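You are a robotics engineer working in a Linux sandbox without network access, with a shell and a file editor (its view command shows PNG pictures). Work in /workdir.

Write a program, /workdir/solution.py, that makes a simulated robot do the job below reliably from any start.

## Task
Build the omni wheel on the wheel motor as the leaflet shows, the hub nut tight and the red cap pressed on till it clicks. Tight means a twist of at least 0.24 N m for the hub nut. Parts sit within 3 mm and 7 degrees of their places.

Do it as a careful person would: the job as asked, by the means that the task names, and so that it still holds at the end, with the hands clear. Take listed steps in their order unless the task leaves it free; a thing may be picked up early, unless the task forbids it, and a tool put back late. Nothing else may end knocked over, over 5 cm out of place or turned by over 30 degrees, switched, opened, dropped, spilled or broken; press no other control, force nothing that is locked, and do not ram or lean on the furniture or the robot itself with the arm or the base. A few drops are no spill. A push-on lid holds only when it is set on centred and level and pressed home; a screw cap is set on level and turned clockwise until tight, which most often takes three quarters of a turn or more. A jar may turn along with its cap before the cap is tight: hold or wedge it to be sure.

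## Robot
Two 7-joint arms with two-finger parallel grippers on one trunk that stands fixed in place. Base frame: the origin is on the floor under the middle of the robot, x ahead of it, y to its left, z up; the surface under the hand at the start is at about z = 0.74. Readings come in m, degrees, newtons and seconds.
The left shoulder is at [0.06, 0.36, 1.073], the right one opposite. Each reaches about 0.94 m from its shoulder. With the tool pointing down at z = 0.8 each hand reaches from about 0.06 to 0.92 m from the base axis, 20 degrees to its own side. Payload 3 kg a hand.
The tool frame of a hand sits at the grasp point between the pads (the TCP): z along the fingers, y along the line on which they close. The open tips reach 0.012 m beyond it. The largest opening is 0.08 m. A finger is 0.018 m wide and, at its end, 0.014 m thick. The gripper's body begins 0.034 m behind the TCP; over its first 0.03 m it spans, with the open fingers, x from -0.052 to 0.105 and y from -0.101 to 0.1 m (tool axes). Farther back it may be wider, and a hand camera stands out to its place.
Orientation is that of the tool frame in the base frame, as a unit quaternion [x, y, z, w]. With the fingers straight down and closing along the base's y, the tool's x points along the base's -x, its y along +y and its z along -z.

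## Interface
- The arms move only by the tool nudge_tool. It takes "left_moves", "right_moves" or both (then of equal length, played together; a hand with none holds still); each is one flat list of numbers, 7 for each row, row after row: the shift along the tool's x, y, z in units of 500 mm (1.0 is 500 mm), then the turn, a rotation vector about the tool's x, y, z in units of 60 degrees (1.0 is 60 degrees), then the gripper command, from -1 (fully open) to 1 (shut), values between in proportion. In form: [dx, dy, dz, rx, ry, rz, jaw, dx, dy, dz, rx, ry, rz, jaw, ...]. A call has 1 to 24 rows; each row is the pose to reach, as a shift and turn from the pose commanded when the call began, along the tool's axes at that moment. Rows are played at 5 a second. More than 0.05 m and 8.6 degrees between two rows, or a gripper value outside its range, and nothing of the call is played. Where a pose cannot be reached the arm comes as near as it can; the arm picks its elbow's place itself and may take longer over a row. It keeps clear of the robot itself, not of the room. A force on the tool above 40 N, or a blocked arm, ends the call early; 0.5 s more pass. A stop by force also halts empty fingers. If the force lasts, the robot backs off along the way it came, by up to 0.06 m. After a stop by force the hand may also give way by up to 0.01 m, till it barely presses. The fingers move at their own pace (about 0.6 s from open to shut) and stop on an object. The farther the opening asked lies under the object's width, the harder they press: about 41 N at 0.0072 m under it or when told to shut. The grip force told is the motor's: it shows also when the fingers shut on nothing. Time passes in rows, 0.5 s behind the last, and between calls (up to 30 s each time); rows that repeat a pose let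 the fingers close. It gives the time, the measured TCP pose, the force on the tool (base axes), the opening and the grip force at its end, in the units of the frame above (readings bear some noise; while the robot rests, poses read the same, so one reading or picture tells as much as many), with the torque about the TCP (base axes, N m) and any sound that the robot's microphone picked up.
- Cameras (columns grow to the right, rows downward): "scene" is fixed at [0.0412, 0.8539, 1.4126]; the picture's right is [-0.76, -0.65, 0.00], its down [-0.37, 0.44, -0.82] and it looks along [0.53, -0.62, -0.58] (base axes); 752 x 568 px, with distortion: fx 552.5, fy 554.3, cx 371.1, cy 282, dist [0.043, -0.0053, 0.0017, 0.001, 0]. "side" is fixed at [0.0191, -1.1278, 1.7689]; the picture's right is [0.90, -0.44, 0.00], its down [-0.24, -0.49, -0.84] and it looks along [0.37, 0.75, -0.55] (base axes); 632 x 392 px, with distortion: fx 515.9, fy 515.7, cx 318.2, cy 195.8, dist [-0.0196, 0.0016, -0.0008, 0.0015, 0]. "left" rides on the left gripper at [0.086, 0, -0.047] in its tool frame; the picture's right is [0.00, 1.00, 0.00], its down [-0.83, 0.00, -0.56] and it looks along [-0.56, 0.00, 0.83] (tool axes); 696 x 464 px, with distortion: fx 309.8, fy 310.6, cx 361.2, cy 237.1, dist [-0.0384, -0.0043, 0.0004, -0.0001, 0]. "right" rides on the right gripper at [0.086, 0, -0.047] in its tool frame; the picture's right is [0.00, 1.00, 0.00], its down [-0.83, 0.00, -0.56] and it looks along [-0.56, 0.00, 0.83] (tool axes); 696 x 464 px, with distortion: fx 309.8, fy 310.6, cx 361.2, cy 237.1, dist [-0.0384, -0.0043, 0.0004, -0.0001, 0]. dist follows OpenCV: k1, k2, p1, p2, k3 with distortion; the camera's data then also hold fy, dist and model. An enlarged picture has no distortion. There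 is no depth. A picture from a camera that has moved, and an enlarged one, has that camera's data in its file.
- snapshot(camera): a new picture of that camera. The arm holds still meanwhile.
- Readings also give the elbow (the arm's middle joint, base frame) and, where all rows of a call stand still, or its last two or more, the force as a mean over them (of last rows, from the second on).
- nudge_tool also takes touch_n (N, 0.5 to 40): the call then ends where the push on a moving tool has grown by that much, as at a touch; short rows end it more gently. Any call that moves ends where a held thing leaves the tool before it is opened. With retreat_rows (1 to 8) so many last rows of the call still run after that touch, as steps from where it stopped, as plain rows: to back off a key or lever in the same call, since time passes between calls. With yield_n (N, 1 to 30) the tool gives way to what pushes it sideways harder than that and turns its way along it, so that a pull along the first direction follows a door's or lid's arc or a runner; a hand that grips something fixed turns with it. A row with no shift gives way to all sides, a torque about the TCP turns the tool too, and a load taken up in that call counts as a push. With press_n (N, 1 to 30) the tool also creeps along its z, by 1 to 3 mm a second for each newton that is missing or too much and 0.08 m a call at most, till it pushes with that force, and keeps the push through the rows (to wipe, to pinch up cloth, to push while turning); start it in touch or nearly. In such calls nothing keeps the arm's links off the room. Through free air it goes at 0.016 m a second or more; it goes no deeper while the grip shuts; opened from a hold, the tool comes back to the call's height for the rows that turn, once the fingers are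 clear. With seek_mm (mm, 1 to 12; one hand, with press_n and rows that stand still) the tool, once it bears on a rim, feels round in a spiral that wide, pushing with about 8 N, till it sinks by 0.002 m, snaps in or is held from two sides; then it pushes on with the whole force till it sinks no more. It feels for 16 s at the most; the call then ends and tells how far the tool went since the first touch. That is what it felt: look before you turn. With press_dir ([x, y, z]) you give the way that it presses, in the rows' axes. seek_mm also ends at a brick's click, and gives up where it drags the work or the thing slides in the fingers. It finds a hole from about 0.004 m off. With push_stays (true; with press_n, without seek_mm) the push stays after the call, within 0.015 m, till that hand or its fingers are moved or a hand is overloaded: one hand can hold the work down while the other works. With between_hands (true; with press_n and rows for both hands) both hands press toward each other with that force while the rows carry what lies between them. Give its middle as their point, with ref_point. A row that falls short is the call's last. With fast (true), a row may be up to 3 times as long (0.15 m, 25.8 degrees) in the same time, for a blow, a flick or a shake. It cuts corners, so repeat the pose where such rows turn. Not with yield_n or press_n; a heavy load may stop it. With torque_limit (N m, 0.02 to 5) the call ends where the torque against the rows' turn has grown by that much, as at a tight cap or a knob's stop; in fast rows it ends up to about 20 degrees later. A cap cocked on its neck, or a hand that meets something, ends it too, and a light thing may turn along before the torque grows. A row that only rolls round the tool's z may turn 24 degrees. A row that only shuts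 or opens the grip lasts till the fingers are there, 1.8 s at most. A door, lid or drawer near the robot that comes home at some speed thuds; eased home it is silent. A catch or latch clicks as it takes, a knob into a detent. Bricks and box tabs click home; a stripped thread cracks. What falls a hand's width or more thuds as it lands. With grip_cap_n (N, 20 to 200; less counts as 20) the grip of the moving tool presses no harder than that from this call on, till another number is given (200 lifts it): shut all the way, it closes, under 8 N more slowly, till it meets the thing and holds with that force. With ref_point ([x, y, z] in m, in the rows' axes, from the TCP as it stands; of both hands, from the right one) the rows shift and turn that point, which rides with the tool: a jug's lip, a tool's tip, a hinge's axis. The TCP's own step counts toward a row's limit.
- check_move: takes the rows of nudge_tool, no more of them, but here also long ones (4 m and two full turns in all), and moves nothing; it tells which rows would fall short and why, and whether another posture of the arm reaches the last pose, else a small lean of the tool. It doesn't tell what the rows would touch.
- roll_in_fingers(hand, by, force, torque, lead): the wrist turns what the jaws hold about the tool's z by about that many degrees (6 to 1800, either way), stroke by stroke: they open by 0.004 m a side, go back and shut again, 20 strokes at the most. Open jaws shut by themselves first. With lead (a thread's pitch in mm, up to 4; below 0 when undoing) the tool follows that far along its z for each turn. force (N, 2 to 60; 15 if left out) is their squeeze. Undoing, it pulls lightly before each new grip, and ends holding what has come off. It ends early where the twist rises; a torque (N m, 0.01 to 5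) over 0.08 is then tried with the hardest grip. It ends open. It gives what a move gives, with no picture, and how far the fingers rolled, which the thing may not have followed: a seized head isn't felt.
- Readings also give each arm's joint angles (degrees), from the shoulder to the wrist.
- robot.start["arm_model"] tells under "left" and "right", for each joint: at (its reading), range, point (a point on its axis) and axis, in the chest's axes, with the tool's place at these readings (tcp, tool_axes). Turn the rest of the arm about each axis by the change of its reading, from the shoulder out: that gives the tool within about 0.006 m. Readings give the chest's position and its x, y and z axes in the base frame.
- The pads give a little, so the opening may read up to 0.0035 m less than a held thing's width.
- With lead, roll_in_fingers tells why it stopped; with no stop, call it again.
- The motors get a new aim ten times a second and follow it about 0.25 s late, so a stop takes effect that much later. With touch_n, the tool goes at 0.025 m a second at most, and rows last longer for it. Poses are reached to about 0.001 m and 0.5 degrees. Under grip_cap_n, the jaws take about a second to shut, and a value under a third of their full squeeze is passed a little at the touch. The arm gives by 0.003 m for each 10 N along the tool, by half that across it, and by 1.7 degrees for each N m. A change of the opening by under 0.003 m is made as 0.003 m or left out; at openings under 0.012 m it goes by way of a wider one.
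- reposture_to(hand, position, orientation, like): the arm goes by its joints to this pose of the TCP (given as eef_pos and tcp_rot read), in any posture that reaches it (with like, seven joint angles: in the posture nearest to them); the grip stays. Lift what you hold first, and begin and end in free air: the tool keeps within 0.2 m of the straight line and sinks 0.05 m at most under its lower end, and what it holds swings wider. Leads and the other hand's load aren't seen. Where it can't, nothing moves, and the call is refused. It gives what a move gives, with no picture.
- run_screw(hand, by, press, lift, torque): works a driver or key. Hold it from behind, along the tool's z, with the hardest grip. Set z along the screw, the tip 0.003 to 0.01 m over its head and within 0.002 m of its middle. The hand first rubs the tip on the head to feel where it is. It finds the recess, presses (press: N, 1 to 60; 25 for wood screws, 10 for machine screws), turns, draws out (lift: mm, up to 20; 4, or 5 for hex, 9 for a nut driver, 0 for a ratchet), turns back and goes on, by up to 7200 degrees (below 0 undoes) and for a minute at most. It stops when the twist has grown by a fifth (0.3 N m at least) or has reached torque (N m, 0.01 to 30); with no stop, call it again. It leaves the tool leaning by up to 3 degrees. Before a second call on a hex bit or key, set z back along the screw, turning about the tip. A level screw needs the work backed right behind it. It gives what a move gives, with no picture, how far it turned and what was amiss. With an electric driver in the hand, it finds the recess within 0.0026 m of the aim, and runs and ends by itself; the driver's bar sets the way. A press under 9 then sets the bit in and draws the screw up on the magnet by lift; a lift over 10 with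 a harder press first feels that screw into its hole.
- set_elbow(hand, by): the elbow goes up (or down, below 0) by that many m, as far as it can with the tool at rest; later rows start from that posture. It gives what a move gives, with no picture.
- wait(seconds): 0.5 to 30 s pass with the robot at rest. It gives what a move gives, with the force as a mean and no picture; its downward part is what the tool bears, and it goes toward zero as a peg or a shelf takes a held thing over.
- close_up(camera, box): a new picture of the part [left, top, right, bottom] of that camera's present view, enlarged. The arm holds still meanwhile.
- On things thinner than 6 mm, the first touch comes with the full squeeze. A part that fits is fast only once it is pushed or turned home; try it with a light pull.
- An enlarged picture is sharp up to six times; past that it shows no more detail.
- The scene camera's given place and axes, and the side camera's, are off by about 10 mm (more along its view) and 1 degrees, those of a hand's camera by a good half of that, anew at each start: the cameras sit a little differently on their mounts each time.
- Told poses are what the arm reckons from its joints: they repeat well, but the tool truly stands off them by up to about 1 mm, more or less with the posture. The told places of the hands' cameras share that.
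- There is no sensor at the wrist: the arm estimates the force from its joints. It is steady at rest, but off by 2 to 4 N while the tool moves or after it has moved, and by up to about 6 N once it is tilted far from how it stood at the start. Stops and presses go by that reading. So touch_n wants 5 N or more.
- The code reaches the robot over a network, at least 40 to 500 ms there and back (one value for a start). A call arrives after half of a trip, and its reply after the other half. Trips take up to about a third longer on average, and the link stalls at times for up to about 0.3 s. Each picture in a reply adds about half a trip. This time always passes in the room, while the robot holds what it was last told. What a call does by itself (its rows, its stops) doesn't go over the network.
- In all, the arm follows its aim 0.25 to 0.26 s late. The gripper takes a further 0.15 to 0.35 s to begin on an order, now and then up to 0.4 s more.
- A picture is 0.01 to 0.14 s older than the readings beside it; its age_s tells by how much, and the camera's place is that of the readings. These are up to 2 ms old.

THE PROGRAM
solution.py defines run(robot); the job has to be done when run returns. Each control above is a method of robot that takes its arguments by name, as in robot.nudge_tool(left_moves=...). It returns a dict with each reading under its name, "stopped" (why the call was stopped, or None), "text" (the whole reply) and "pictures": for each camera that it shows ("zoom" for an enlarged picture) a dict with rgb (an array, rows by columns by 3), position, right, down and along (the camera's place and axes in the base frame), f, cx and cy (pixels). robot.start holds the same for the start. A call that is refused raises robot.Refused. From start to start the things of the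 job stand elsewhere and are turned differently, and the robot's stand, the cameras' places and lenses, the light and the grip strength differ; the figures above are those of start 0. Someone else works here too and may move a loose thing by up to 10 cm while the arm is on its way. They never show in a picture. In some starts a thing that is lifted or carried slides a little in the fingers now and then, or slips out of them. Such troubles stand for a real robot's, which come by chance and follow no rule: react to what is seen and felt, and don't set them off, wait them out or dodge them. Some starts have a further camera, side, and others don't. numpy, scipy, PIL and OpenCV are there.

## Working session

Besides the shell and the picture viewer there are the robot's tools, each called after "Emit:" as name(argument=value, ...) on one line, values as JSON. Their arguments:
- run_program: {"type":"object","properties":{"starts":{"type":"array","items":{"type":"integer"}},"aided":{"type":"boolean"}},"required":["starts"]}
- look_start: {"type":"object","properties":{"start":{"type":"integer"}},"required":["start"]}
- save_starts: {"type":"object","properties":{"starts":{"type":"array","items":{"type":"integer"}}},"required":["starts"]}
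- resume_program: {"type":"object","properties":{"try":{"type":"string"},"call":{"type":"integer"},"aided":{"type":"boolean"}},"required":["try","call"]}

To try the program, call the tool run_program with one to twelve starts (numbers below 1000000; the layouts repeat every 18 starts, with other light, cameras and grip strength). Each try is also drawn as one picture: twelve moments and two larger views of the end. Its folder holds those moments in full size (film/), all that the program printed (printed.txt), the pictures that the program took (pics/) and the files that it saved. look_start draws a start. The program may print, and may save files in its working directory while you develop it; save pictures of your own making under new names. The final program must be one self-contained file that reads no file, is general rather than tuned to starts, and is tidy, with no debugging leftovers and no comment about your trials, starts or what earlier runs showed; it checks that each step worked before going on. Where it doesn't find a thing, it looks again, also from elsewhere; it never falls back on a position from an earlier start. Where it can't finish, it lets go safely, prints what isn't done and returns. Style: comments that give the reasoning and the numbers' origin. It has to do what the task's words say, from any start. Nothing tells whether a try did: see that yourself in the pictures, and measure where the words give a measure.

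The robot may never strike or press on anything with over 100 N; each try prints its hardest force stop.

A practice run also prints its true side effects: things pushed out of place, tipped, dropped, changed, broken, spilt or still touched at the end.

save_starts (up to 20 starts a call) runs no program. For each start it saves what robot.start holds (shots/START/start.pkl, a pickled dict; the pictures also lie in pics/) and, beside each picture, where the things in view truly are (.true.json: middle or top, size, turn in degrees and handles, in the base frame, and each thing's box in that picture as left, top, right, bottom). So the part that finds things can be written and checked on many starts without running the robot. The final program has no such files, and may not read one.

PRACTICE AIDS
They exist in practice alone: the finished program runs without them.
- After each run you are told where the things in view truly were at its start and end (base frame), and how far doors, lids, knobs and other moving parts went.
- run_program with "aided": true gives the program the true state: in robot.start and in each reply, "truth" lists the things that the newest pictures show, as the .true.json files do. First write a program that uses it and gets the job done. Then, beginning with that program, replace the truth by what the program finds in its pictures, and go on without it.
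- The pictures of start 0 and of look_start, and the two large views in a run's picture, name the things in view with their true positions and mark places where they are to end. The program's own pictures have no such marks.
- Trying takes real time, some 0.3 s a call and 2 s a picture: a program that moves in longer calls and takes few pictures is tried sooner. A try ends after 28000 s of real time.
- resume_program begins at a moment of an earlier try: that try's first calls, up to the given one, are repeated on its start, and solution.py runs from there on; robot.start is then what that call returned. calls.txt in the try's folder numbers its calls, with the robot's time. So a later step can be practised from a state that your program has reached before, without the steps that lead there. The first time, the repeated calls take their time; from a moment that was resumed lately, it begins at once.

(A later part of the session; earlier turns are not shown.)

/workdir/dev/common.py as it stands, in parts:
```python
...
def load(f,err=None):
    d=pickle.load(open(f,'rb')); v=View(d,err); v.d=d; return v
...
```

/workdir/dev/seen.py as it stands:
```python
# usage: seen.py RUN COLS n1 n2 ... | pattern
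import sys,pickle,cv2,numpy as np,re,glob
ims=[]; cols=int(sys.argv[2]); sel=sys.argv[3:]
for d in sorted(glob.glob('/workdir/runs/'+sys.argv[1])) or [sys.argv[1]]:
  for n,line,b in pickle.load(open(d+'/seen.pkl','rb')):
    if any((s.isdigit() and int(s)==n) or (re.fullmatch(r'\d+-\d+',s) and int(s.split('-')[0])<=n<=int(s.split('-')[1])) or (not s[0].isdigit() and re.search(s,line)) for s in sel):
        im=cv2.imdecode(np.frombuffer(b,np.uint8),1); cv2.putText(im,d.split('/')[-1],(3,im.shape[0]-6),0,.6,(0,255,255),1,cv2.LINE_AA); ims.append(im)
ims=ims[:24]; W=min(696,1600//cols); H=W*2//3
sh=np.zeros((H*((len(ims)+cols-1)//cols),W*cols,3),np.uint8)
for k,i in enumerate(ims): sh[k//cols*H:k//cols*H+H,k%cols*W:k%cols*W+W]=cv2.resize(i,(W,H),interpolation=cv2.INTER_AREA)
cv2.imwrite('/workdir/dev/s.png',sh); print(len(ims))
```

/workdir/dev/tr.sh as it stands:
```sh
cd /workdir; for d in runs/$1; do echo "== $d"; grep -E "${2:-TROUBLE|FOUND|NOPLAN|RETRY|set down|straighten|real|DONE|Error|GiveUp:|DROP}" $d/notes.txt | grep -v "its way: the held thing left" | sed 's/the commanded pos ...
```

Emit:
run_program(starts=[42,43,44,45,46,47])

```text
start 42: the program ran to its end; ended at 419 s after 291 calls; force stops 0; side effects: none; picture: runs/024_start42/film.png
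truly, at the start (base frame, m): blue star plate middle [0.535, 0.37, 0.746], turned -90.0 degrees; white star plate middle [0.368, 0.46, 0.751], turned 178.0 degrees; orange star plate middle [0.692, 0.49, 0.747], turned -89.0 degrees; rubber roller middle [0.498, -0.004, 0.759], turned 3.0 degrees; rubber roller middle [0.499, -0.046, 0.759], turned 3.0 degrees; rubber roller middle [0.501, -0.088, 0.759], turned 3.0 degrees; rubber roller middle [0.503, -0.13, 0.759], turned 3.0 degrees; rubber roller middle [0.505, -0.172, 0.759], turned 3.0 degrees; rubber roller middle [0.507, -0.214, 0.759], turned 3.0 degrees; rubber roller middle [0.565, -0.001, 0.759], turned 3.0 degrees; rubber roller middle [0.567, -0.043, 0.759], turned 3.0 degrees; rubber roller middle [0.569, -0.085, 0.759], turned 3.0 degrees; rubber roller middle [0.571, -0.127, 0.759], turned 3.0 degrees; rubber roller middle [0.573, -0.169, 0.759], turned 3.0 degrees; rubber roller middle [0.575, -0.211, 0.759], turned 3.0 degrees; drive dowel middle [0.761, -0.108, 0.772], turned -114.0 degrees
truly, at the end (base frame, m): blue star plate middle [0.565, 0.19, 0.8], turned -90.0 degrees; white star plate middle [0.368, 0.46, 0.751], turned 178.0 degrees; orange star plate middle [0.692, 0.49, 0.747], turned -89.0 degrees; rubber roller middle [0.535, 0.244, 0.8], turned 29.0 degrees; rubber roller middle [0.597, 0.243, 0.798], turned -30.0 degrees; rubber roller middle [0.502, -0.088, 0.759], turned 2.0 degrees; rubber roller middle [0.503, -0.13, 0.759], turned 3.0 degrees; rubber roller middle [0.505, -0.172, 0.759], turned 3.0 degrees; rubber roller middle [0.507, -0.214, 0.759], turned 3.0 degrees; rubber roller middle [0.565, -0.001, 0.759], turned 3.0 degrees; rubber roller middle [0.567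, -0.043, 0.759], turned 3.0 degrees; rubber roller middle [0.569, -0.085, 0.759], turned 3.0 degrees; rubber roller middle [0.571, -0.127, 0.759], turned 3.0 degrees; rubber roller middle [0.573, -0.169, 0.759], turned 3.0 degrees; rubber roller middle [0.575, -0.211, 0.759], turned 3.0 degrees; drive dowel middle [0.565, 0.171, 0.81], turned -105.0 degrees
Giving up: the blue plate doesn't look as it should.
Not done: 10 x roller not fitted; 1 x white plate not fitted; 1 x orange plate not fitted; 1 x spacer not fitted; 1 x nut not fitted; 1 x cap not fitted; the nut is not tight

start 43: the program ran to its end; ended at 1052 s after 551 calls; force stops 0; side effects: none; picture: runs/024_start43/film.png
truly, at the start (base frame, m): blue star plate middle [0.628, 0.198, 0.746], turned 98.0 degrees; white star plate middle [0.595, 0.502, 0.751], turned -151.0 degrees; orange star plate middle [0.866, 0.356, 0.747], turned 90.0 degrees; rubber roller middle [0.562, -0.083, 0.759], turned 9.0 degrees; rubber roller middle [0.568, -0.125, 0.759], turned 9.0 degrees; rubber roller middle [0.575, -0.166, 0.759], turned 9.0 degrees; rubber roller middle [0.582, -0.208, 0.759], turned 9.0 degrees; rubber roller middle [0.589, -0.249, 0.759], turned 9.0 degrees; rubber roller middle [0.595, -0.29, 0.759], turned 9.0 degrees; rubber roller middle [0.629, -0.072, 0.759], turned 9.0 degrees; rubber roller middle [0.636, -0.114, 0.759], turned 9.0 degrees; rubber roller middle [0.642, -0.155, 0.759], turned 9.0 degrees; rubber roller middle [0.649, -0.197, 0.759], turned 9.0 degrees; rubber roller middle [0.656, -0.238, 0.759], turned 9.0 degrees; rubber roller middle [0.662, -0.28, 0.759], turned 9.0 degrees; drive dowel middle [0.752, -0.135, 0.772], turned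 -69.0 degrees
truly, at the end (base frame, m): blue star plate middle [0.715, 0.04, 0.798], turned 90.0 degrees; white star plate middle [0.715, 0.04, 0.815], turned 90.0 degrees; orange star plate middle [0.715, 0.04, 0.833], turned 90.0 degrees; rubber roller middle [0.653, 0.04, 0.801], turned 90.0 degrees; rubber roller middle [0.777, 0.04, 0.801], turned -90.0 degrees; rubber roller middle [0.684, -0.014, 0.801], turned -30.0 degrees; rubber roller middle [0.715, -0.022, 0.823], turned 0.0 degrees; rubber roller middle [0.661, 0.009, 0.823], turned -60.0 degrees; rubber roller middle [0.746, -0.014, 0.801], turned 30.0 degrees; rubber roller middle [0.684, 0.094, 0.801], turned 30.0 degrees; rubber roller middle [0.747, 0.093, 0.801], turned -30.0 degrees; rubber roller middle [0.715, 0.102, 0.823], turned 0.0 degrees; rubber roller middle [0.769, 0.07, 0.823], turned -60.0 degrees; rubber roller middle [0.768, 0.009, 0.823], turned 59.0 degrees; rubber roller middle [0.662, 0.071, 0.823], turned 60.0 degrees; drive dowel middle [0.715, 0.059, 0.81], turned -46.0 degrees
The wheel is built, the nut is tight and the cap has clicked.

start 44: the program ran to its end; ended at 932 s after 554 calls; force stops 0; side effects: none; picture: runs/024_start44/film.png
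truly, at the start (base frame, m): blue star plate middle [0.441, 0.176, 0.746], turned 35.0 degrees; white star plate middle [0.378, 0.465, 0.751], turned -105.0 degrees; orange star plate middle [0.637, 0.354, 0.747], turned -170.0 degrees; rubber roller middle [0.345, -0.032, 0.759], turned 31.0 degrees; rubber roller middle [0.367, -0.068, 0.759], turned 31.0 degrees; rubber roller middle [0.389, -0.103, 0.759], turned 31.0 degrees; rubber roller middle [0.411, -0.139, 0.759], turned 31.0 degrees; rubber roller middle [0.433, -0.175, 0.759], turned 31.0 degrees; rubber roller middle [0.455, -0.211, 0.759], turned 31.0 degrees; rubber roller middle [0.403, 0.004, 0.759], turned 31.0 degrees; rubber roller middle [0.425, -0.032, 0.759], turned 31.0 degrees; rubber roller middle [0.447, -0.068, 0.759], turned 31.0 degrees; rubber roller middle [0.469, -0.104, 0.759], turned 31.0 degrees; rubber roller middle [0.491, -0.14, 0.759], turned 31.0 degrees; rubber roller middle [0.513, -0.175, 0.759], turned 31.0 degrees; drive dowel middle [0.645, -0.199, 0.772], turned -105.0 degrees
truly, at the end (base frame, m): blue star plate middle [0.565, 0.04, 0.798], turned 91.0 degrees; white star plate middle [0.565, 0.04, 0.815], turned -89.0 degrees; orange star plate middle [0.565, 0.04, 0.833], turned 90.0 degrees; rubber roller middle [0.595, 0.094, 0.801], turned -29.0 degrees; rubber roller middle [0.511, 0.071, 0.823], turned 60.0 degrees; rubber roller middle [0.565, 0.102, 0.823], turned 0.0 degrees; rubber roller middle [0.511, 0.009, 0.823], turned 120.0 degrees; rubber roller middle [0.565, -0.022, 0.823], turned 0.0 degrees; rubber roller middle [0.533, 0.093, 0.801], turned 31.0 degrees; rubber roller middle [0.627, 0.041, 0.801], turned 91.0 degrees; rubber roller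 middle [0.596, -0.013, 0.801], turned 31.0 degrees; rubber roller middle [0.535, -0.014, 0.801], turned -29.0 degrees; rubber roller middle [0.503, 0.04, 0.801], turned 91.0 degrees; rubber roller middle [0.618, 0.071, 0.823], turned -59.0 degrees; rubber roller middle [0.619, 0.009, 0.823], turned 60.0 degrees; drive dowel middle [0.565, 0.021, 0.81], turned -122.0 degrees
The wheel is built, the nut is tight and the cap has clicked.

start 45: the program ran to its end; ended at 1010 s after 516 calls; force stops 0; side effects: none; picture: runs/024_start45/film.png
truly, at the start (base frame, m): blue star plate middle [0.51, 0.289, 0.746], turned -165.0 degrees; white star plate middle [0.475, 0.508, 0.751], turned 86.0 degrees; orange star plate middle [0.721, 0.405, 0.747], turned -76.0 degrees; rubber roller middle [0.575, -0.013, 0.759], turned -16.0 degrees; rubber roller middle [0.563, -0.054, 0.759], turned -16.0 degrees; rubber roller middle [0.551, -0.094, 0.759], turned -16.0 degrees; rubber roller middle [0.54, -0.134, 0.759], turned -16.0 degrees; rubber roller middle [0.528, -0.175, 0.759], turned -16.0 degrees; rubber roller middle [0.517, -0.215, 0.759], turned -16.0 degrees; rubber roller middle [0.64, -0.032, 0.759], turned -16.0 degrees; rubber roller middle [0.628, -0.073, 0.759], turned -16.0 degrees; rubber roller middle [0.617, -0.113, 0.759], turned -16.0 degrees; rubber roller middle [0.605, -0.153, 0.759], turned -16.0 degrees; rubber roller middle [0.594, -0.194, 0.759], turned -16.0 degrees; rubber roller middle [0.582, -0.234, 0.759], turned -16.0 degrees; drive dowel middle [0.75, -0.123, 0.772], turned -96.0 degrees
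truly, at the end (base frame, m): blue star plate middle [0.665, 0.14, 0.798], turned -89.0 degrees; white star plate middle [0.665, 0.14, 0.815], turned 92.0 degrees; orange star plate middle [0.665, 0.14, 0.833], turned -88.0 degrees; rubber roller middle [0.694, 0.194, 0.801], turned -29.0 degrees; rubber roller middle [0.603, 0.138, 0.801], turned 91.0 degrees; rubber roller middle [0.726, 0.142, 0.801], turned -89.0 degrees; rubber roller middle [0.663, 0.202, 0.823], turned 2.0 degrees; rubber roller middle [0.697, 0.087, 0.801], turned 31.0 degrees; rubber roller middle [0.636, 0.085, 0.801], turned -28.0 degrees; rubber roller middle [0.632, 0.192, 0.801], turned 31.0 degrees; rubber roller middle [0.61, 0.169, 0.823], turned 62.0 degrees; rubber roller middle [0.717, 0.173, 0.823], turned -58.0 degrees; rubber roller middle [0.72, 0.112, 0.823], turned -118.0 degrees; rubber roller middle [0.613, 0.107, 0.823], turned -58.0 degrees; rubber roller middle [0.668, 0.079, 0.823], turned 2.0 degrees; drive dowel middle [0.665, 0.121, 0.81], turned -12.0 degrees
The wheel is built, the nut is tight and the cap has clicked.

start 46: the program ran to its end; ended at 931 s after 566 calls; force stops 0; side effects: none; picture: runs/024_start46/film.png
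truly, at the start (base frame, m): blue star plate middle [0.67, 0.223, 0.746], turned 3.0 degrees; white star plate middle [0.572, 0.428, 0.751], turned -61.0 degrees; orange star plate middle [0.851, 0.233, 0.747], turned 177.0 degrees; rubber roller middle [0.633, -0.107, 0.759], turned -20.0 degrees; rubber roller middle [0.619, -0.146, 0.759], turned -20.0 degrees; rubber roller middle [0.604, -0.186, 0.759], turned -20.0 degrees; rubber roller middle [0.589, -0.225, 0.759], turned -20.0 degrees; rubber roller middle [0.575, -0.264, 0.759], turned -20.0 degrees; rubber roller middle [0.56, -0.304, 0.759], turned -20.0 degrees; rubber roller middle [0.697, -0.131, 0.759], turned -20.0 degrees; rubber roller middle [0.682, -0.17, 0.759], turned -20.0 degrees; rubber roller middle [0.668, -0.209, 0.759], turned -20.0 degrees; rubber roller middle [0.653, -0.249, 0.759], turned -20.0 degrees; rubber roller middle [0.639, -0.288, 0.759], turned -20.0 degrees; rubber roller middle [0.624, -0.327, 0.759], turned -20.0 degrees; drive dowel middle [0.814, -0.133, 0.772], turned -103.0 degrees
truly, at the end (base frame, m): blue star plate middle [0.715, 0.04, 0.798], turned -92.0 degrees; white star plate middle [0.715, 0.04, 0.815], turned -92.0 degrees; orange star plate middle [0.715, 0.04, 0.833], turned -92.0 degrees; rubber roller middle [0.686, 0.094, 0.801], turned 28.0 degrees; rubber roller middle [0.747, 0.093, 0.801], turned -32.0 degrees; rubber roller middle [0.777, 0.038, 0.801], turned -92.0 degrees; rubber roller middle [0.714, -0.022, 0.823], turned -2.0 degrees; rubber roller middle [0.653, 0.042, 0.801], turned -92.0 degrees; rubber roller middle [0.744, -0.015, 0.801], turned 28.0 degrees; rubber roller middle [0.682, -0.013, 0.801], turned -32.0 degrees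; rubber roller middle [0.717, 0.102, 0.823], turned -2.0 degrees; rubber roller middle [0.77, 0.069, 0.823], turned -61.0 degrees; rubber roller middle [0.768, 0.007, 0.823], turned 58.0 degrees; rubber roller middle [0.663, 0.072, 0.823], turned -122.0 degrees; rubber roller middle [0.661, 0.01, 0.823], turned -62.0 degrees; drive dowel middle [0.715, 0.021, 0.81], turned -76.0 degrees
The wheel is built, the nut is tight and the cap has clicked.

start 47: the program ran to its end; ended at 1040 s after 604 calls; force stops 0; side effects: none; picture: runs/024_start47/film.png
truly, at the start (base frame, m): blue star plate middle [0.566, 0.305, 0.746], turned -96.0 degrees; white star plate middle [0.372, 0.4, 0.751], turned 22.0 degrees; orange star plate middle [0.822, 0.378, 0.747], turned 113.0 degrees; rubber roller middle [0.511, -0.015, 0.759], turned -12.0 degrees; rubber roller middle [0.502, -0.056, 0.759], turned -12.0 degrees; rubber roller middle [0.493, -0.097, 0.759], turned -12.0 degrees; rubber roller middle [0.484, -0.138, 0.759], turned -12.0 degrees; rubber roller middle [0.475, -0.179, 0.759], turned -12.0 degrees; rubber roller middle [0.467, -0.221, 0.759], turned -12.0 degrees; rubber roller middle [0.577, -0.03, 0.759], turned -12.0 degrees; rubber roller middle [0.569, -0.071, 0.759], turned -12.0 degrees; rubber roller middle [0.56, -0.112, 0.759], turned -12.0 degrees; rubber roller middle [0.551, -0.153, 0.759], turned -12.0 degrees; rubber roller middle [0.542, -0.194, 0.759], turned -12.0 degrees; rubber roller middle [0.533, -0.235, 0.759], turned -12.0 degrees; drive dowel middle [0.738, -0.069, 0.772], turned -78.0 degrees
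truly, at the end (base frame, m): blue star plate middle [0.615, 0.09, 0.798], turned -90.0 degrees; white star plate middle [0.615, 0.09, 0.815], turned -90.0 degrees; orange star plate middle [0.615, 0.09, 0.833], turned 90.0 degrees; rubber roller middle [0.646, 0.036, 0.801], turned 30.0 degrees; rubber roller middle [0.677, 0.09, 0.801], turned 90.0 degrees; rubber roller middle [0.646, 0.143, 0.801], turned -30.0 degrees; rubber roller middle [0.616, 0.152, 0.823], turned 0.0 degrees; rubber roller middle [0.584, 0.143, 0.801], turned -150.0 degrees; rubber roller middle [0.614, 0.028, 0.823], turned 0.0 degrees; rubber roller middle [0.584, 0.036, 0.801], turned -30.0 degrees; rubber roller middle [0.553, 0.09, 0.801], turned -90.0 degrees; rubber roller middle [0.561, 0.121, 0.823], turned 60.0 degrees; rubber roller middle [0.669, 0.121, 0.823], turned -60.0 degrees; rubber roller middle [0.668, 0.059, 0.823], turned 60.0 degrees; rubber roller middle [0.561, 0.059, 0.823], turned -60.0 degrees; drive dowel middle [0.615, 0.071, 0.81], turned -30.0 degrees
The wheel is built, the nut is tight and the cap has clicked.
```

```bash
cd /workdir && sh dev/tr.sh '024*'; grep -n -A200 "STEP blue" runs/024_start42/notes.txt | grep -v checkpoint | cut -c1-190 | head -90
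```

```text
== runs/024_start42
160  TROUBLE the blue plate doesn't look as it should
166  set down roller [501.9 -86.9 759.5] y35.0 t90.1
191  set down roller [501.1 -86.4 759.1] y-179.9 t90.0
215  set down roller [501.6 -86.7 759. ] y150.2 t89.9
239  set down roller [501.2 -87. 759.4] y40.9 t90.2
263  set down roller [502.3 -86.7 759.4] y17.4 t90.2
281  GiveUp: the blue plate doesn't look as it should
287  set down roller [502.8 -87. 759.3] y13.8 t90.3
291  real 468 cpu 35
== runs/024_start43
49  set down cap [410. -60. 739.9] y-60.0 t0.0
391  NOPLAN roller
408  set down roller [390. 60. 750.9] y45.0 t90.0
551  DONE
551  real 1065 cpu 65
== runs/024_start44
47  set down nut [510. 300. 738.8] y-15.0 t0.0
65  set down cap [510. 420. 738.8] y45.0 t0.0
449  NOPLAN spacer
452  TROUBLE no hand can get at the spacer
464  FOUND spacer [ 459.2 -305.8 742.5] y148.0 t13.1 None
554  DONE
554  real 1035 cpu 83
== runs/024_start45
447  straighten right [ 104. 46. -143. 147. 26. 74. -36.]
516  DONE
516  real 1046 cpu 58
== runs/024_start46
49  set down nut [490. -60. 739.7] y180.0 t0.0
368  NOPLAN roller
386  set down roller [510. 60. 750.7] y0.0 t90.0
566  DONE
566  real 1017 cpu 73
== runs/024_start47
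82  TROUBLE the blue plate isn't where it was
93  FOUND blue plate [636.2 316.5 741.1] y80.4 t0.1 None
367  straighten right [ 51. -84. -53. 143. -56. 106. 41.]
512  TROUBLE the fingers met something on their way down to the cap
523  FOUND cap [593.7 194.4 757.8] y-16.9 t180.0 None
523  NOPLAN cap
526  TROUBLE no hand can get at the cap
537  FOUND cap [593.9 194.2 758.3] y-91.4 t180.0 None
537  NOPLAN cap
540  TROUBLE no hand can get at the cap
551  FOUND cap [593.6 194.5 758.1] y-93.7 t180.0 None
551  NOPLAN cap
554  TROUBLE no hand can get at the cap
565  FOUND cap [593.5 194.5 757.9] y-107.6 t180.0 None
565  NOPLAN cap
568  TROUBLE no hand can get at the cap
579  FOUND cap [593.3 194.5 739.8] y171.6 t0.0 None
604  DONE
604  real 1103 cpu 126
57:78 111s STEP blue plate 1
58-80 117s plan blue plate left cost 1.46 of 12 -30/0 -30/0
59-84 122s   confirm 0.93 [535.  370.8 739.4] y90.4 t0.2 moved [-1.4 -0.2  0.1]
60-88 128s   grip 8.1 39.2 [-0.  -0.6  0.2] [-0.6  0.4  0.3]
61-93 134s   hold 0.89 [-1.7  0.  -0.6 -0.1 -0.   0. ]
62-94 134s   wheel motor 0.86 [565.6 190.5 738.1] y90.4 t0.1
63-97 143s    TEXT stopped in row 23 (left hand): touch
64-97 143s   in blue plate [-0.2 -0.3  1.6] [2.4 0.1 0.1]
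65-101 147s   seated blue plate 0.88 [-0.8  0.   1.4  0.  -0.1  0.1]
67-101 147s STEP roller 1
68-102 147s plan roller left cost 1.31 of 288 -87/0 -60/0
69-106 152s   holder 0.63 [ 537.8 -105.6  740.5] y3.0 t0.2
70-106 152s   confirm 0.58 [498.3  -2.6 759.8] y6.7 t89.7 moved [ 0.  -0.1  0. ]
71-110 158s   grip 34.8 38.3 [ 0.3 -0.4  0.1] [ 0.9  0.2 -0.5]
72-115 167s   hold 0.96 [-0.3 -0.   0.3  0.3  0.  -0. ]
73-116 167s   wheel blue plate 0.88 [565.3 190.7 791.8] y-89.6 t0.2
74-119 172s    TEXT stopped in row 7 (left hand): touch
75-119 172s   in roller [-0.1  0.6 -0.3] [-2.4  1.1 -1.3]
76-123 176s   seated roller 0.82 [ 0.8  0.5  0.4 -0.   0.  -0.1]
78-123 176s STEP roller 2
79-124 176s plan roller left cost 1.45 of 198 -87/0 -120/0
80-128 181s   holder 0.69 [ 537.2 -106.   740.2] y3.0 t0.1
81-128 181s   confirm 0.60 [500.  -44.9 759.5] y17.8 t89.8 moved [0. 0. 0.]
82-132 187s   grip 34.8 39.2 [-0.   0.3  0.6] [0.1 2.2 0. ]
83-137 195s   hold 0.96 [ 0.2 -0.1  0.2  0.1 -0.1 -0.1]
84-138 195s   wheel blue plate 0.90 [565.8 190.5 791.8] y-89.6 t0.3
85-141 200s   in roller [ 0.2  0.5 -2.7] [-1.2 -0.1  4.4]
86-145 204s   seated roller 0.86 [ 0.4  0.5 -2.3 -0.2 -0.4 -0. ]
88-145 204s STEP roller 3
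89-146 204s plan roller left cost 1.55 of 160 -87/0 0/0
90-150 210s   holder 0.69 [ 536.9 -106.   740.2] y3.0 t0.1
91-150 210s   confirm 0.60 [501.9 -86.9 759.5] y35.0 t89.9 moved [ 0.1 -0.   0. ]
92-154 216s   grip 34.8 38.7 [ 0.3  0.6 -0.5] [ 0.1  0.1 -0.1]
93-159 224s   hold 0.97 [0.2 0.  0.1 0.1 0.  0.2]
94-160 224s   wheel blue plate 0.27 [566.6 192.  792.5] y-89.0 t0.0
95-160 224s TROUBLE the blue plate doesn't look as it should
97-166 238s    TEXT stopped in row 11 (left hand): touch
98-166 238s   set down roller [-0.4 -0.7  2.8] [501.9 -86.9 759.5] y35.0 t90.1
99-169 241s STEP roller 3
100-170 241s plan roller left cost 1.55 of 160 -87/0 0/0
101-174 244s   holder 0.59 [ 537.  -106.   740.2] y3.0 t0.1
102-174 244s   confirm 0.66 [501.1 -86.4 759.1] y-179.9 t90.0 moved [-0.9  0.5 -0.4]
103-178 251s   grip 34.8 39.0 [-0.1 -0.4 -0.3] [ 1.4 -0.7  0.1]
104-184 260s   hold 0.97 [ 0.6  0.  -0.1 -0.2  0.   0.1]
105-185 260s   wheel blue plate 0.28 [566.5 192.2 792.4] y-89.1 t0.0
106-185 260s TROUBLE the blue plate doesn't look as it should
108-191 273s    TEXT stopped in row 10 (left hand): touch
109-191 273s   set down roller [ 0.2 -0.   0.2] [501.1 -86.4 759.1] y-179.9 t90.0
110-194 277s STEP roller 3
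111-195 277s plan roller left cost 1.55 of 160 -87/0 0/0
112-199 280s   holder 0.69 [ 537.3 -106.3  739.9] y3.0 t0.1
113-199 280s   confirm 0.69 [501.6 -86.7 759. ] y150.2 t89.9 moved [ 0.2 -0.1  0.2]
114-203 286s   grip 34.8 38.9 [ 0.7 -0.4  0.6] [0.8 0.5 0.3]
115-208 294s   hold 0.97 [ 0.2  0.  -0.6 -0.   0.   0.1]
116-209 294s   wheel blue plate 0.31 [566.3 192.1 792.7] y-89.0 t0.1
117-209 294s TROUBLE the blue plate doesn't look as it should
119-215 308s    TEXT stopped in row 10 (left hand): touch
120-215 308s   set down roller [-0.3 -0.4  3.2] [501.6 -86.7 759. ] y150.2 t89.9
121-218 312s STEP roller 3
122-219 312s plan roller left cost 1.55 of 160 -87/0 0/0
123-223 315s   holder 0.67 [ 537.  -106.2  740.1] y3.1 t0.1
124-223 315s   confirm 0.70 [501.2 -87.  759.4] y40.9 t90.2 moved [-0.1 -0.3  0.2]
125-227 320s   grip 34.8 38.6 [ 0.  -0.3 -0.2] [ 0.1 -0.1 -0.6]
126-232 329s   hold 0.97 [ 0.1  0.   0.2 -0.  -0.   0.1]
127-233 329s   wheel blue plate 0.28 [566.5 192.2 792.3] y-89.2 t0.0
128-233 329s TROUBLE the blue plate doesn't look as it should
130-239 341s    TEXT stopped in row 7 (left hand): touch
131-239 341s   set down roller [-0.8  0.3  9.6] [501.2 -87.  759.4] y40.9 t90.2
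132-242 345s STEP roller 3
133-243 345s plan roller left cost 1.55 of 160 -87/0 0/0
134-247 348s   holder 0.62 [ 536.9 -106.1  740.1] y3.1 t0.1
135-247 348s   confirm 0.62 [502.3 -86.7 759.4] y17.4 t90.2 moved [ 1.2  0.1 -0. ]
136-251 354s   grip 34.8 38.7 [0.4 0.6 0.5] [ 0.  -0.9 -2. ]
137-256 362s   hold 0.97 [-0.1  0.   0.  -0.2  0.   0.4]
138-257 362s   wheel blue plate 0.29 [566.7 192.1 792.3] y-89.0 t0.0
139-257 362s TROUBLE the blue plate doesn't look as it should
141-263 376s    TEXT stopped in row 12 (left hand): touch
142-263 376s   set down roller [ 0.4 -0.1  0.1] [502.3 -86.7 759.4] y17.4 t90.2
143-266 379s STEP roller 3
144-267 379s plan roller left cost 1.55 of 160 -87/0 0/0
145-271 382s   holder 0.71 [ 537.2 -106.3  740. ] y3.1 t0.1
146-271 382s   confirm 0.68 [502.8 -87.  759.3] y13.8 t90.3 moved [ 0.2 -0.   0.1]
147-275 388s   grip 34.8 39.0 [-0.  -0.2  0.4] [ 1.5 -0.3 -0.8]
148-280 396s   hold 0.97 [ 0.1 -0.  -0.   0.2 -0.   0. ]
149-281 396s   wheel blue plate 0.29 [566.5 192.3 792.4] y-89.1 t0.0
150-281 396s TROUBLE the blue plate doesn't look as it should
151-281 396s GiveUp: the blue plate doesn't look as it should
152-287 410s    TEXT stopped in row 12 (left hand): touch
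153-287 410s   set down roller [-0.3  0.   0.2] [502.8 -87.  759.3] y13.8 t90.3
154-291 419s real 468 cpu 35 {'nudge_tool': [151, 299.6], 'check_move': [44, 19.1], 'snapshot': [3, 4.1], 'close_up': [52, 66.0], 'wait': [41, 39.5]}
```

View /workdir/runs/024_start42/film.png

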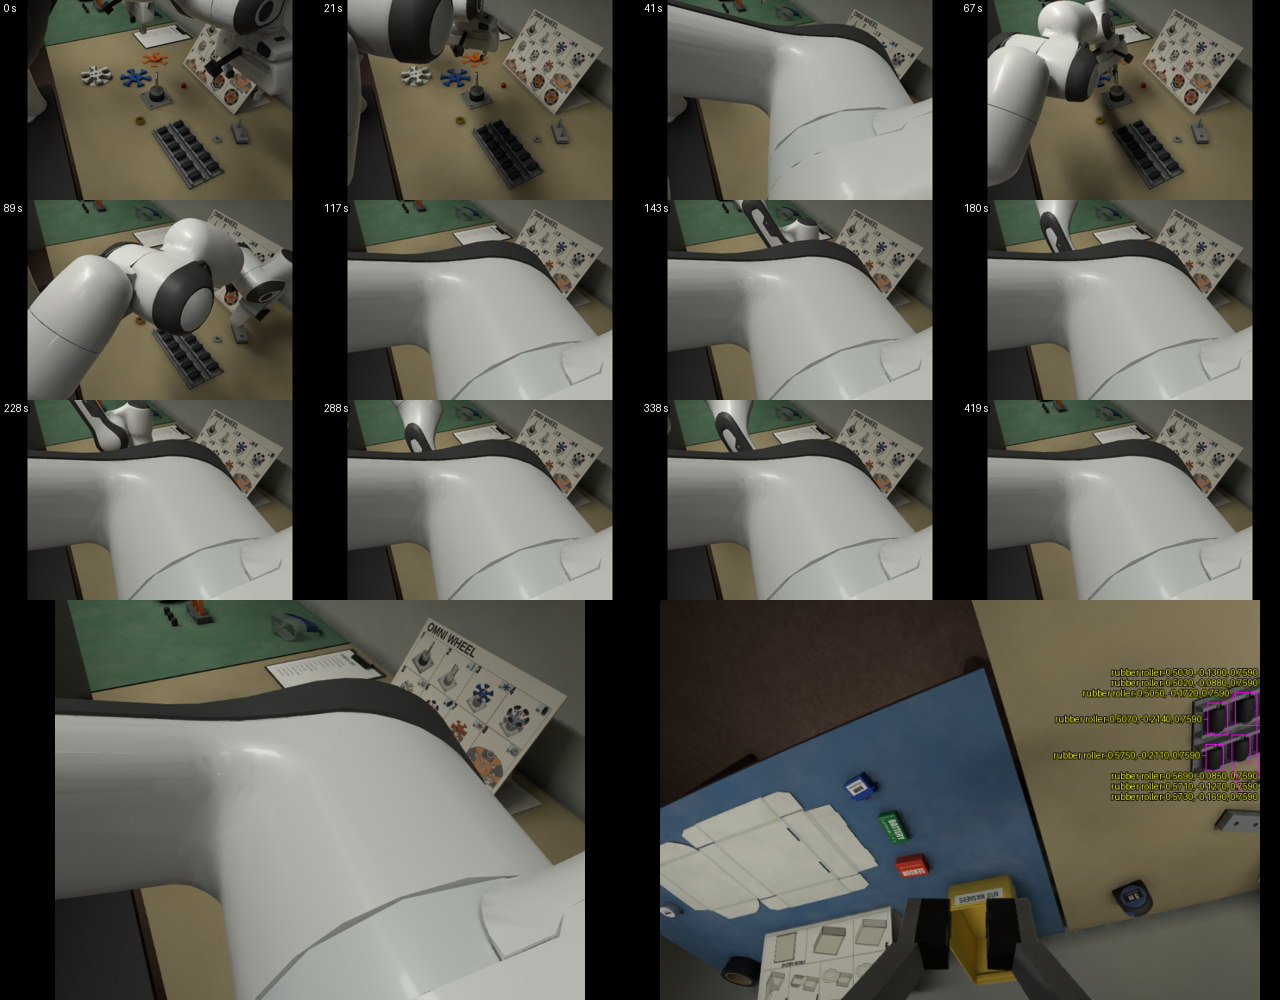

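```bash
cd /workdir && python3 dev/seen.py '024_start42' 2 101 138 145 160 && python3 dev/stat.py '024*' '021*' | grep -E "^in|^seated"; python3 - <<'E'
import pickle
L=pickle.load(open('/workdir/runs/024_start42/log.pkl','rb'))
for k in (95,96,97,98,99):
    n,kw,r=L[k]; print(k,n,{a:b for a,b in kw.items() if 'moves' not in a},len(kw.get('left_moves',[]))//7,r['clock'],r['left_eef_pos'],r['left_contact_force'],r['left_moment'],r['stopped'])
E
```

```text
4
in      blue plate    13 min [-0.6 -0.6  1. ] max [0.5 0.5 1.8] 021/29:96
in      cap            5 min [-0.2 -0.1  1. ] max [0.2 0.1 1.5] 024/43:544
in      dowel         27 min [-0.2 -0.5 -0.3] max [0.7 1.  2.2] 024/42:51
in      nut           12 min [-0.5 -0.6 -0.1] max [ 0.1  0.6 16.3] 021/28:526
in      orange plate  12 min [-0.3 -0.7 -0.3] max [0.4 0.2 4.3] 021/30:415
in      roller       146 min [-1.  -1.1 -3.1] max [1.2 1.  2.9] 021/30:301
in      spacer        12 min [-0.8 -0.6  0.3] max [0.5 0.5 8.5] 024/44:482
in      white plate   12 min [ 0.  -0.3  0.1] max [0.7 0.7 3.5] 024/44:288
seated  blue plate    13 min [ 0.85 -0.9  -0.4   0.7  -0.2  -0.2  -0.7 ] max [0.91 0.1  0.7  1.5  0.1  0.2  1.4 ] 021/24:117
seated  cap            5 min [ 0.99 -0.8  -0.2  -0.   -0.4  -0.3   0.  ] max [ 1.   0.3  0.7  0.7  0.3 -0.   0. ] 024/46:565
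seated  dowel         27 min [ 0.8 -0.5 -0.5  0.  -0.9 -0.3  0. ] max [0.97 0.4  0.8  1.   1.5  0.9  0.  ] 021/19:96
seated  nut           12 min [ 0.77 -0.7  -0.6  -0.3  -0.8  -0.4   0.  ] max [0.88 0.8  0.4  0.2  0.3  0.2  0.  ] 024/44:509
seated  orange plate  12 min [ 0.82 -0.3  -0.5  -0.3  -0.1   0.   -0.9 ] max [ 0.91  0.6   0.5  -0.    0.1   0.1   0.3 ] 024/45:421
seated  roller       146 min [ 0.77 -1.4  -1.3  -2.3  -0.6  -0.4  -1.3 ] max [0.94 1.2  1.3  1.2  0.4  0.4  1.5 ] 024/46:454
seated  spacer        12 min [ 0.97 -0.5  -0.5   0.3  -0.1  -0.4  -0.  ] max [ 1.   0.4  0.5  1.1  0.3  0.1 -0. ] 021/27:442
seated  white plate   12 min [ 0.8 -0.5  0.   0.  -0.1 -0.1 -0.3] max [0.85 0.6  0.7  0.4  0.1  0.1  0.4 ] 024/46:278
95 nudge_tool {} 3 136.5 [0.5978, 0.172, 0.901] [-0.6, 0.6, -1.0] [0.1, -0.08, -0.02] None
96 nudge_tool {} 2 137.5 [0.5983, 0.173, 0.8921] [-0.2, 0.6, 0.8] [0.03, -0.04, 0.18] None
97 nudge_tool {'touch_n': 8} 23 142.9 [0.5975, 0.172, 0.8051] [2.4, 0.1, 0.1] [-0.06, 0.06, 0.06] stopped in row 23 (left hand): the force on the tool changed by as much as was asked; the commanded pose now lies on the row's line, as far along as the tool got
98 nudge_tool {} 2 144.5 [0.5974, 0.172, 0.805] [2.5, 0.2, -0.2] [-0.07, 0.09, 0.07] None
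99 nudge_tool {} 3 145.8 [0.5975, 0.1721, 0.8449] [-0.2, -0.9, -1.8] [0.15, -0.14, -0.09] None
```

View /workdir/dev/s.png

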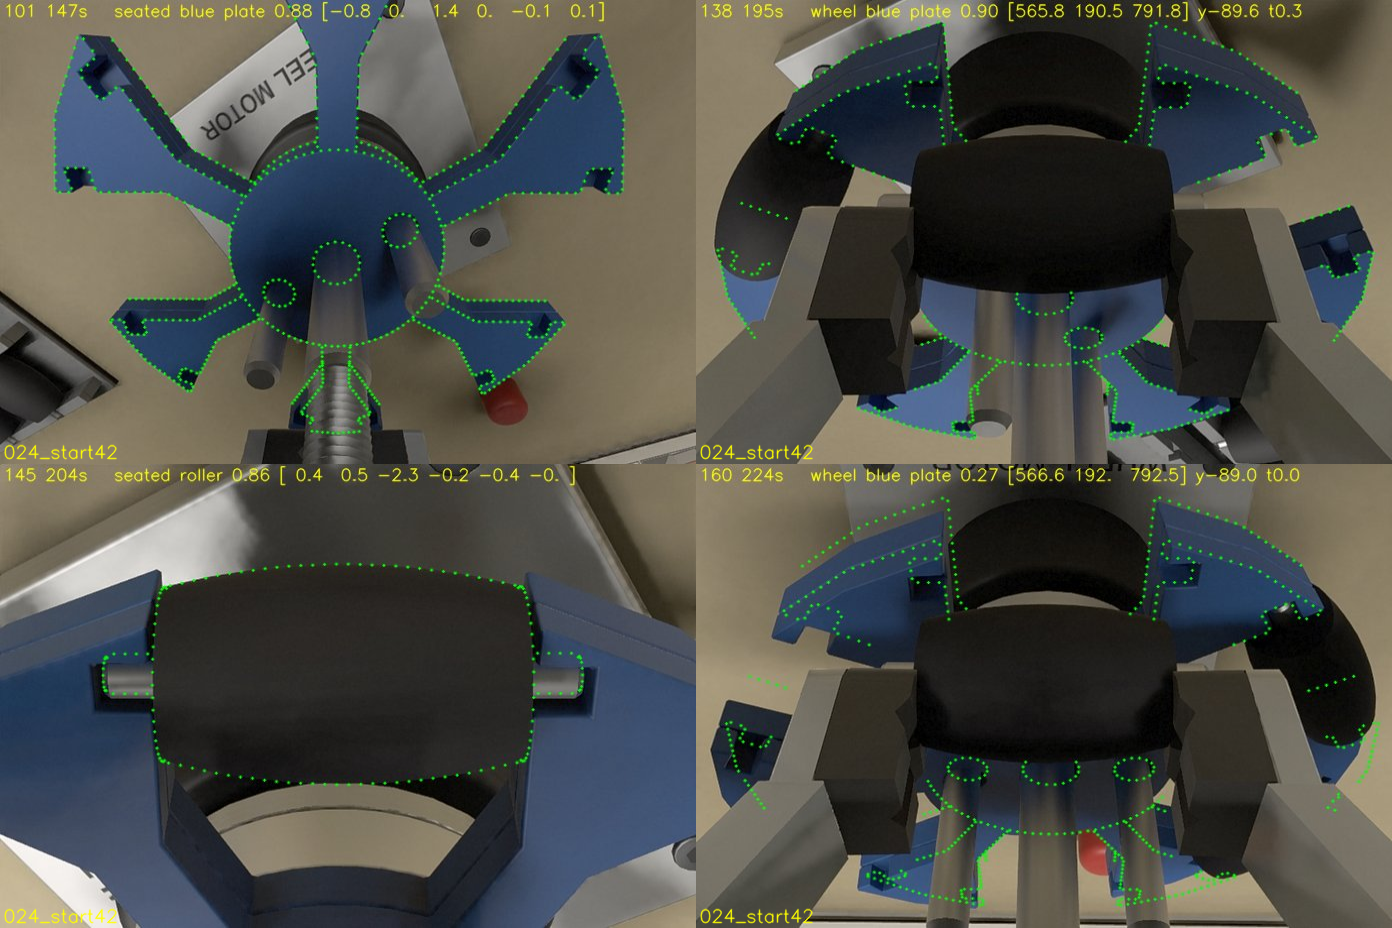

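```bash
cd /workdir && grep -E "cap" runs/024_start47/notes.txt | cut -c1-150 | head -24; awk '$1>=505 && $1<=513' runs/024_start47/notes.txt | cut -c1-150; echo; grep -E "spacer" runs/024_start44/notes.txt | cut -c1-150; awk '$1>=436 && $1<=453' runs/024_start44/notes.txt | cut -c1-200; python3 dev/seen.py '024_start47' 3 505-523 575-583
```

```text
25 27s spot cap merit 0.93 support 0.96 [593.9 196.9 738.9] y0.0 t0.1
31 39s later cap [np.float64(1.92)]
484 680s STEP cap 1
504 872s STEP cap 1
505 872s plan cap left cost 1.98 of 248 -75/18 -90/18
512 881s TROUBLE the fingers met something on their way down to the cap
516 886s STEP cap 1
520 888s   look cap 0.97 0.99 [593.9 193.9 739.7] y41.7 t0.0
523 898s   second cap 0.93 [593.7 194.4 757.8] y-16.9 t180.0 True
523 898s FOUND cap [593.7 194.4 757.8] y-16.9 t180.0 None
523 898s NOPLAN cap
526 903s TROUBLE no hand can get at the cap
530 913s STEP cap 1
534 916s   look cap 0.99 0.99 [593.9 194.1 758.4] y-80.9 t180.0
537 925s   second cap 0.94 [593.9 194.2 758.3] y-91.4 t180.0 True
537 925s FOUND cap [593.9 194.2 758.3] y-91.4 t180.0 None
537 925s NOPLAN cap
540 930s TROUBLE no hand can get at the cap
544 939s STEP cap 1
548 942s   look cap 0.97 0.99 [594.2 194.1 739.7] y-154.1 t0.0
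551 951s   second cap 0.95 [593.6 194.5 758.1] y-93.7 t180.0 True
551 951s FOUND cap [593.6 194.5 758.1] y-93.7 t180.0 None
551 951s NOPLAN cap
554 956s TROUBLE no hand can get at the cap
505 872s plan cap left cost 1.98 of 248 -75/18 -90/18
509 877s   confirm 1.00 [593.5 194.8 740. ] y-0.0 t0.1 moved [-0.4 -2.2  1.1]
512 881s    TEXT stopped in row 2 (left hand): touch
512 881s TROUBLE the fingers met something on their way down to the cap
512 881s === checkpoint

24 26s spot spacer merit 0.85 support 0.67 [ 457.8 -306.   735. ] y0.0 t0.1
449 619s STEP spacer 1
449 619s NOPLAN spacer
452 623s TROUBLE no hand can get at the spacer
456 632s STEP spacer 1
461 639s   look spacer 0.98 0.80 [ 462.7 -308.5  723.4] y135.8 t15.0
464 650s   second spacer 0.75 [ 459.2 -305.8  742.5] y148.0 t13.1 True
464 650s FOUND spacer [ 459.2 -305.8  742.5] y148.0 t13.1 None
465 650s plan spacer right cost 1.29 of 2514 -32/1 -0/12
482 677s   in spacer [-0.8 -0.1  1.2] [-1.3 -1.7  1. ]
486 680s   seated spacer 1.00 [-0.3 -0.1  0.5 -0.1 -0.3 -0. ]
436 600s   grip 8.1 20.9 [-0.3 -0.  -0.1] [ 0.3 -1.7  1.4]
441 607s   hold 0.85 [-1.2 -0.1 -0.2 -0.3  0.  -0. ]
442 607s   wheel white plate 0.80 [565.   40.2 803.8] y-88.7 t0.0
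445 616s    TEXT stopped in row 17 (left hand): touch
445 616s   in orange plate [-0.   0.2 -0.1] [1.  0.  1.5]
449 619s   seated orange plate 0.83 [-0.1  0.1 -0.1 -0.1  0.1 -0.9]
449 619s === checkpoint
449 619s STEP spacer 1
449 619s NOPLAN spacer
452 623s TROUBLE no hand can get at the spacer
452 623s === checkpoint
5
```

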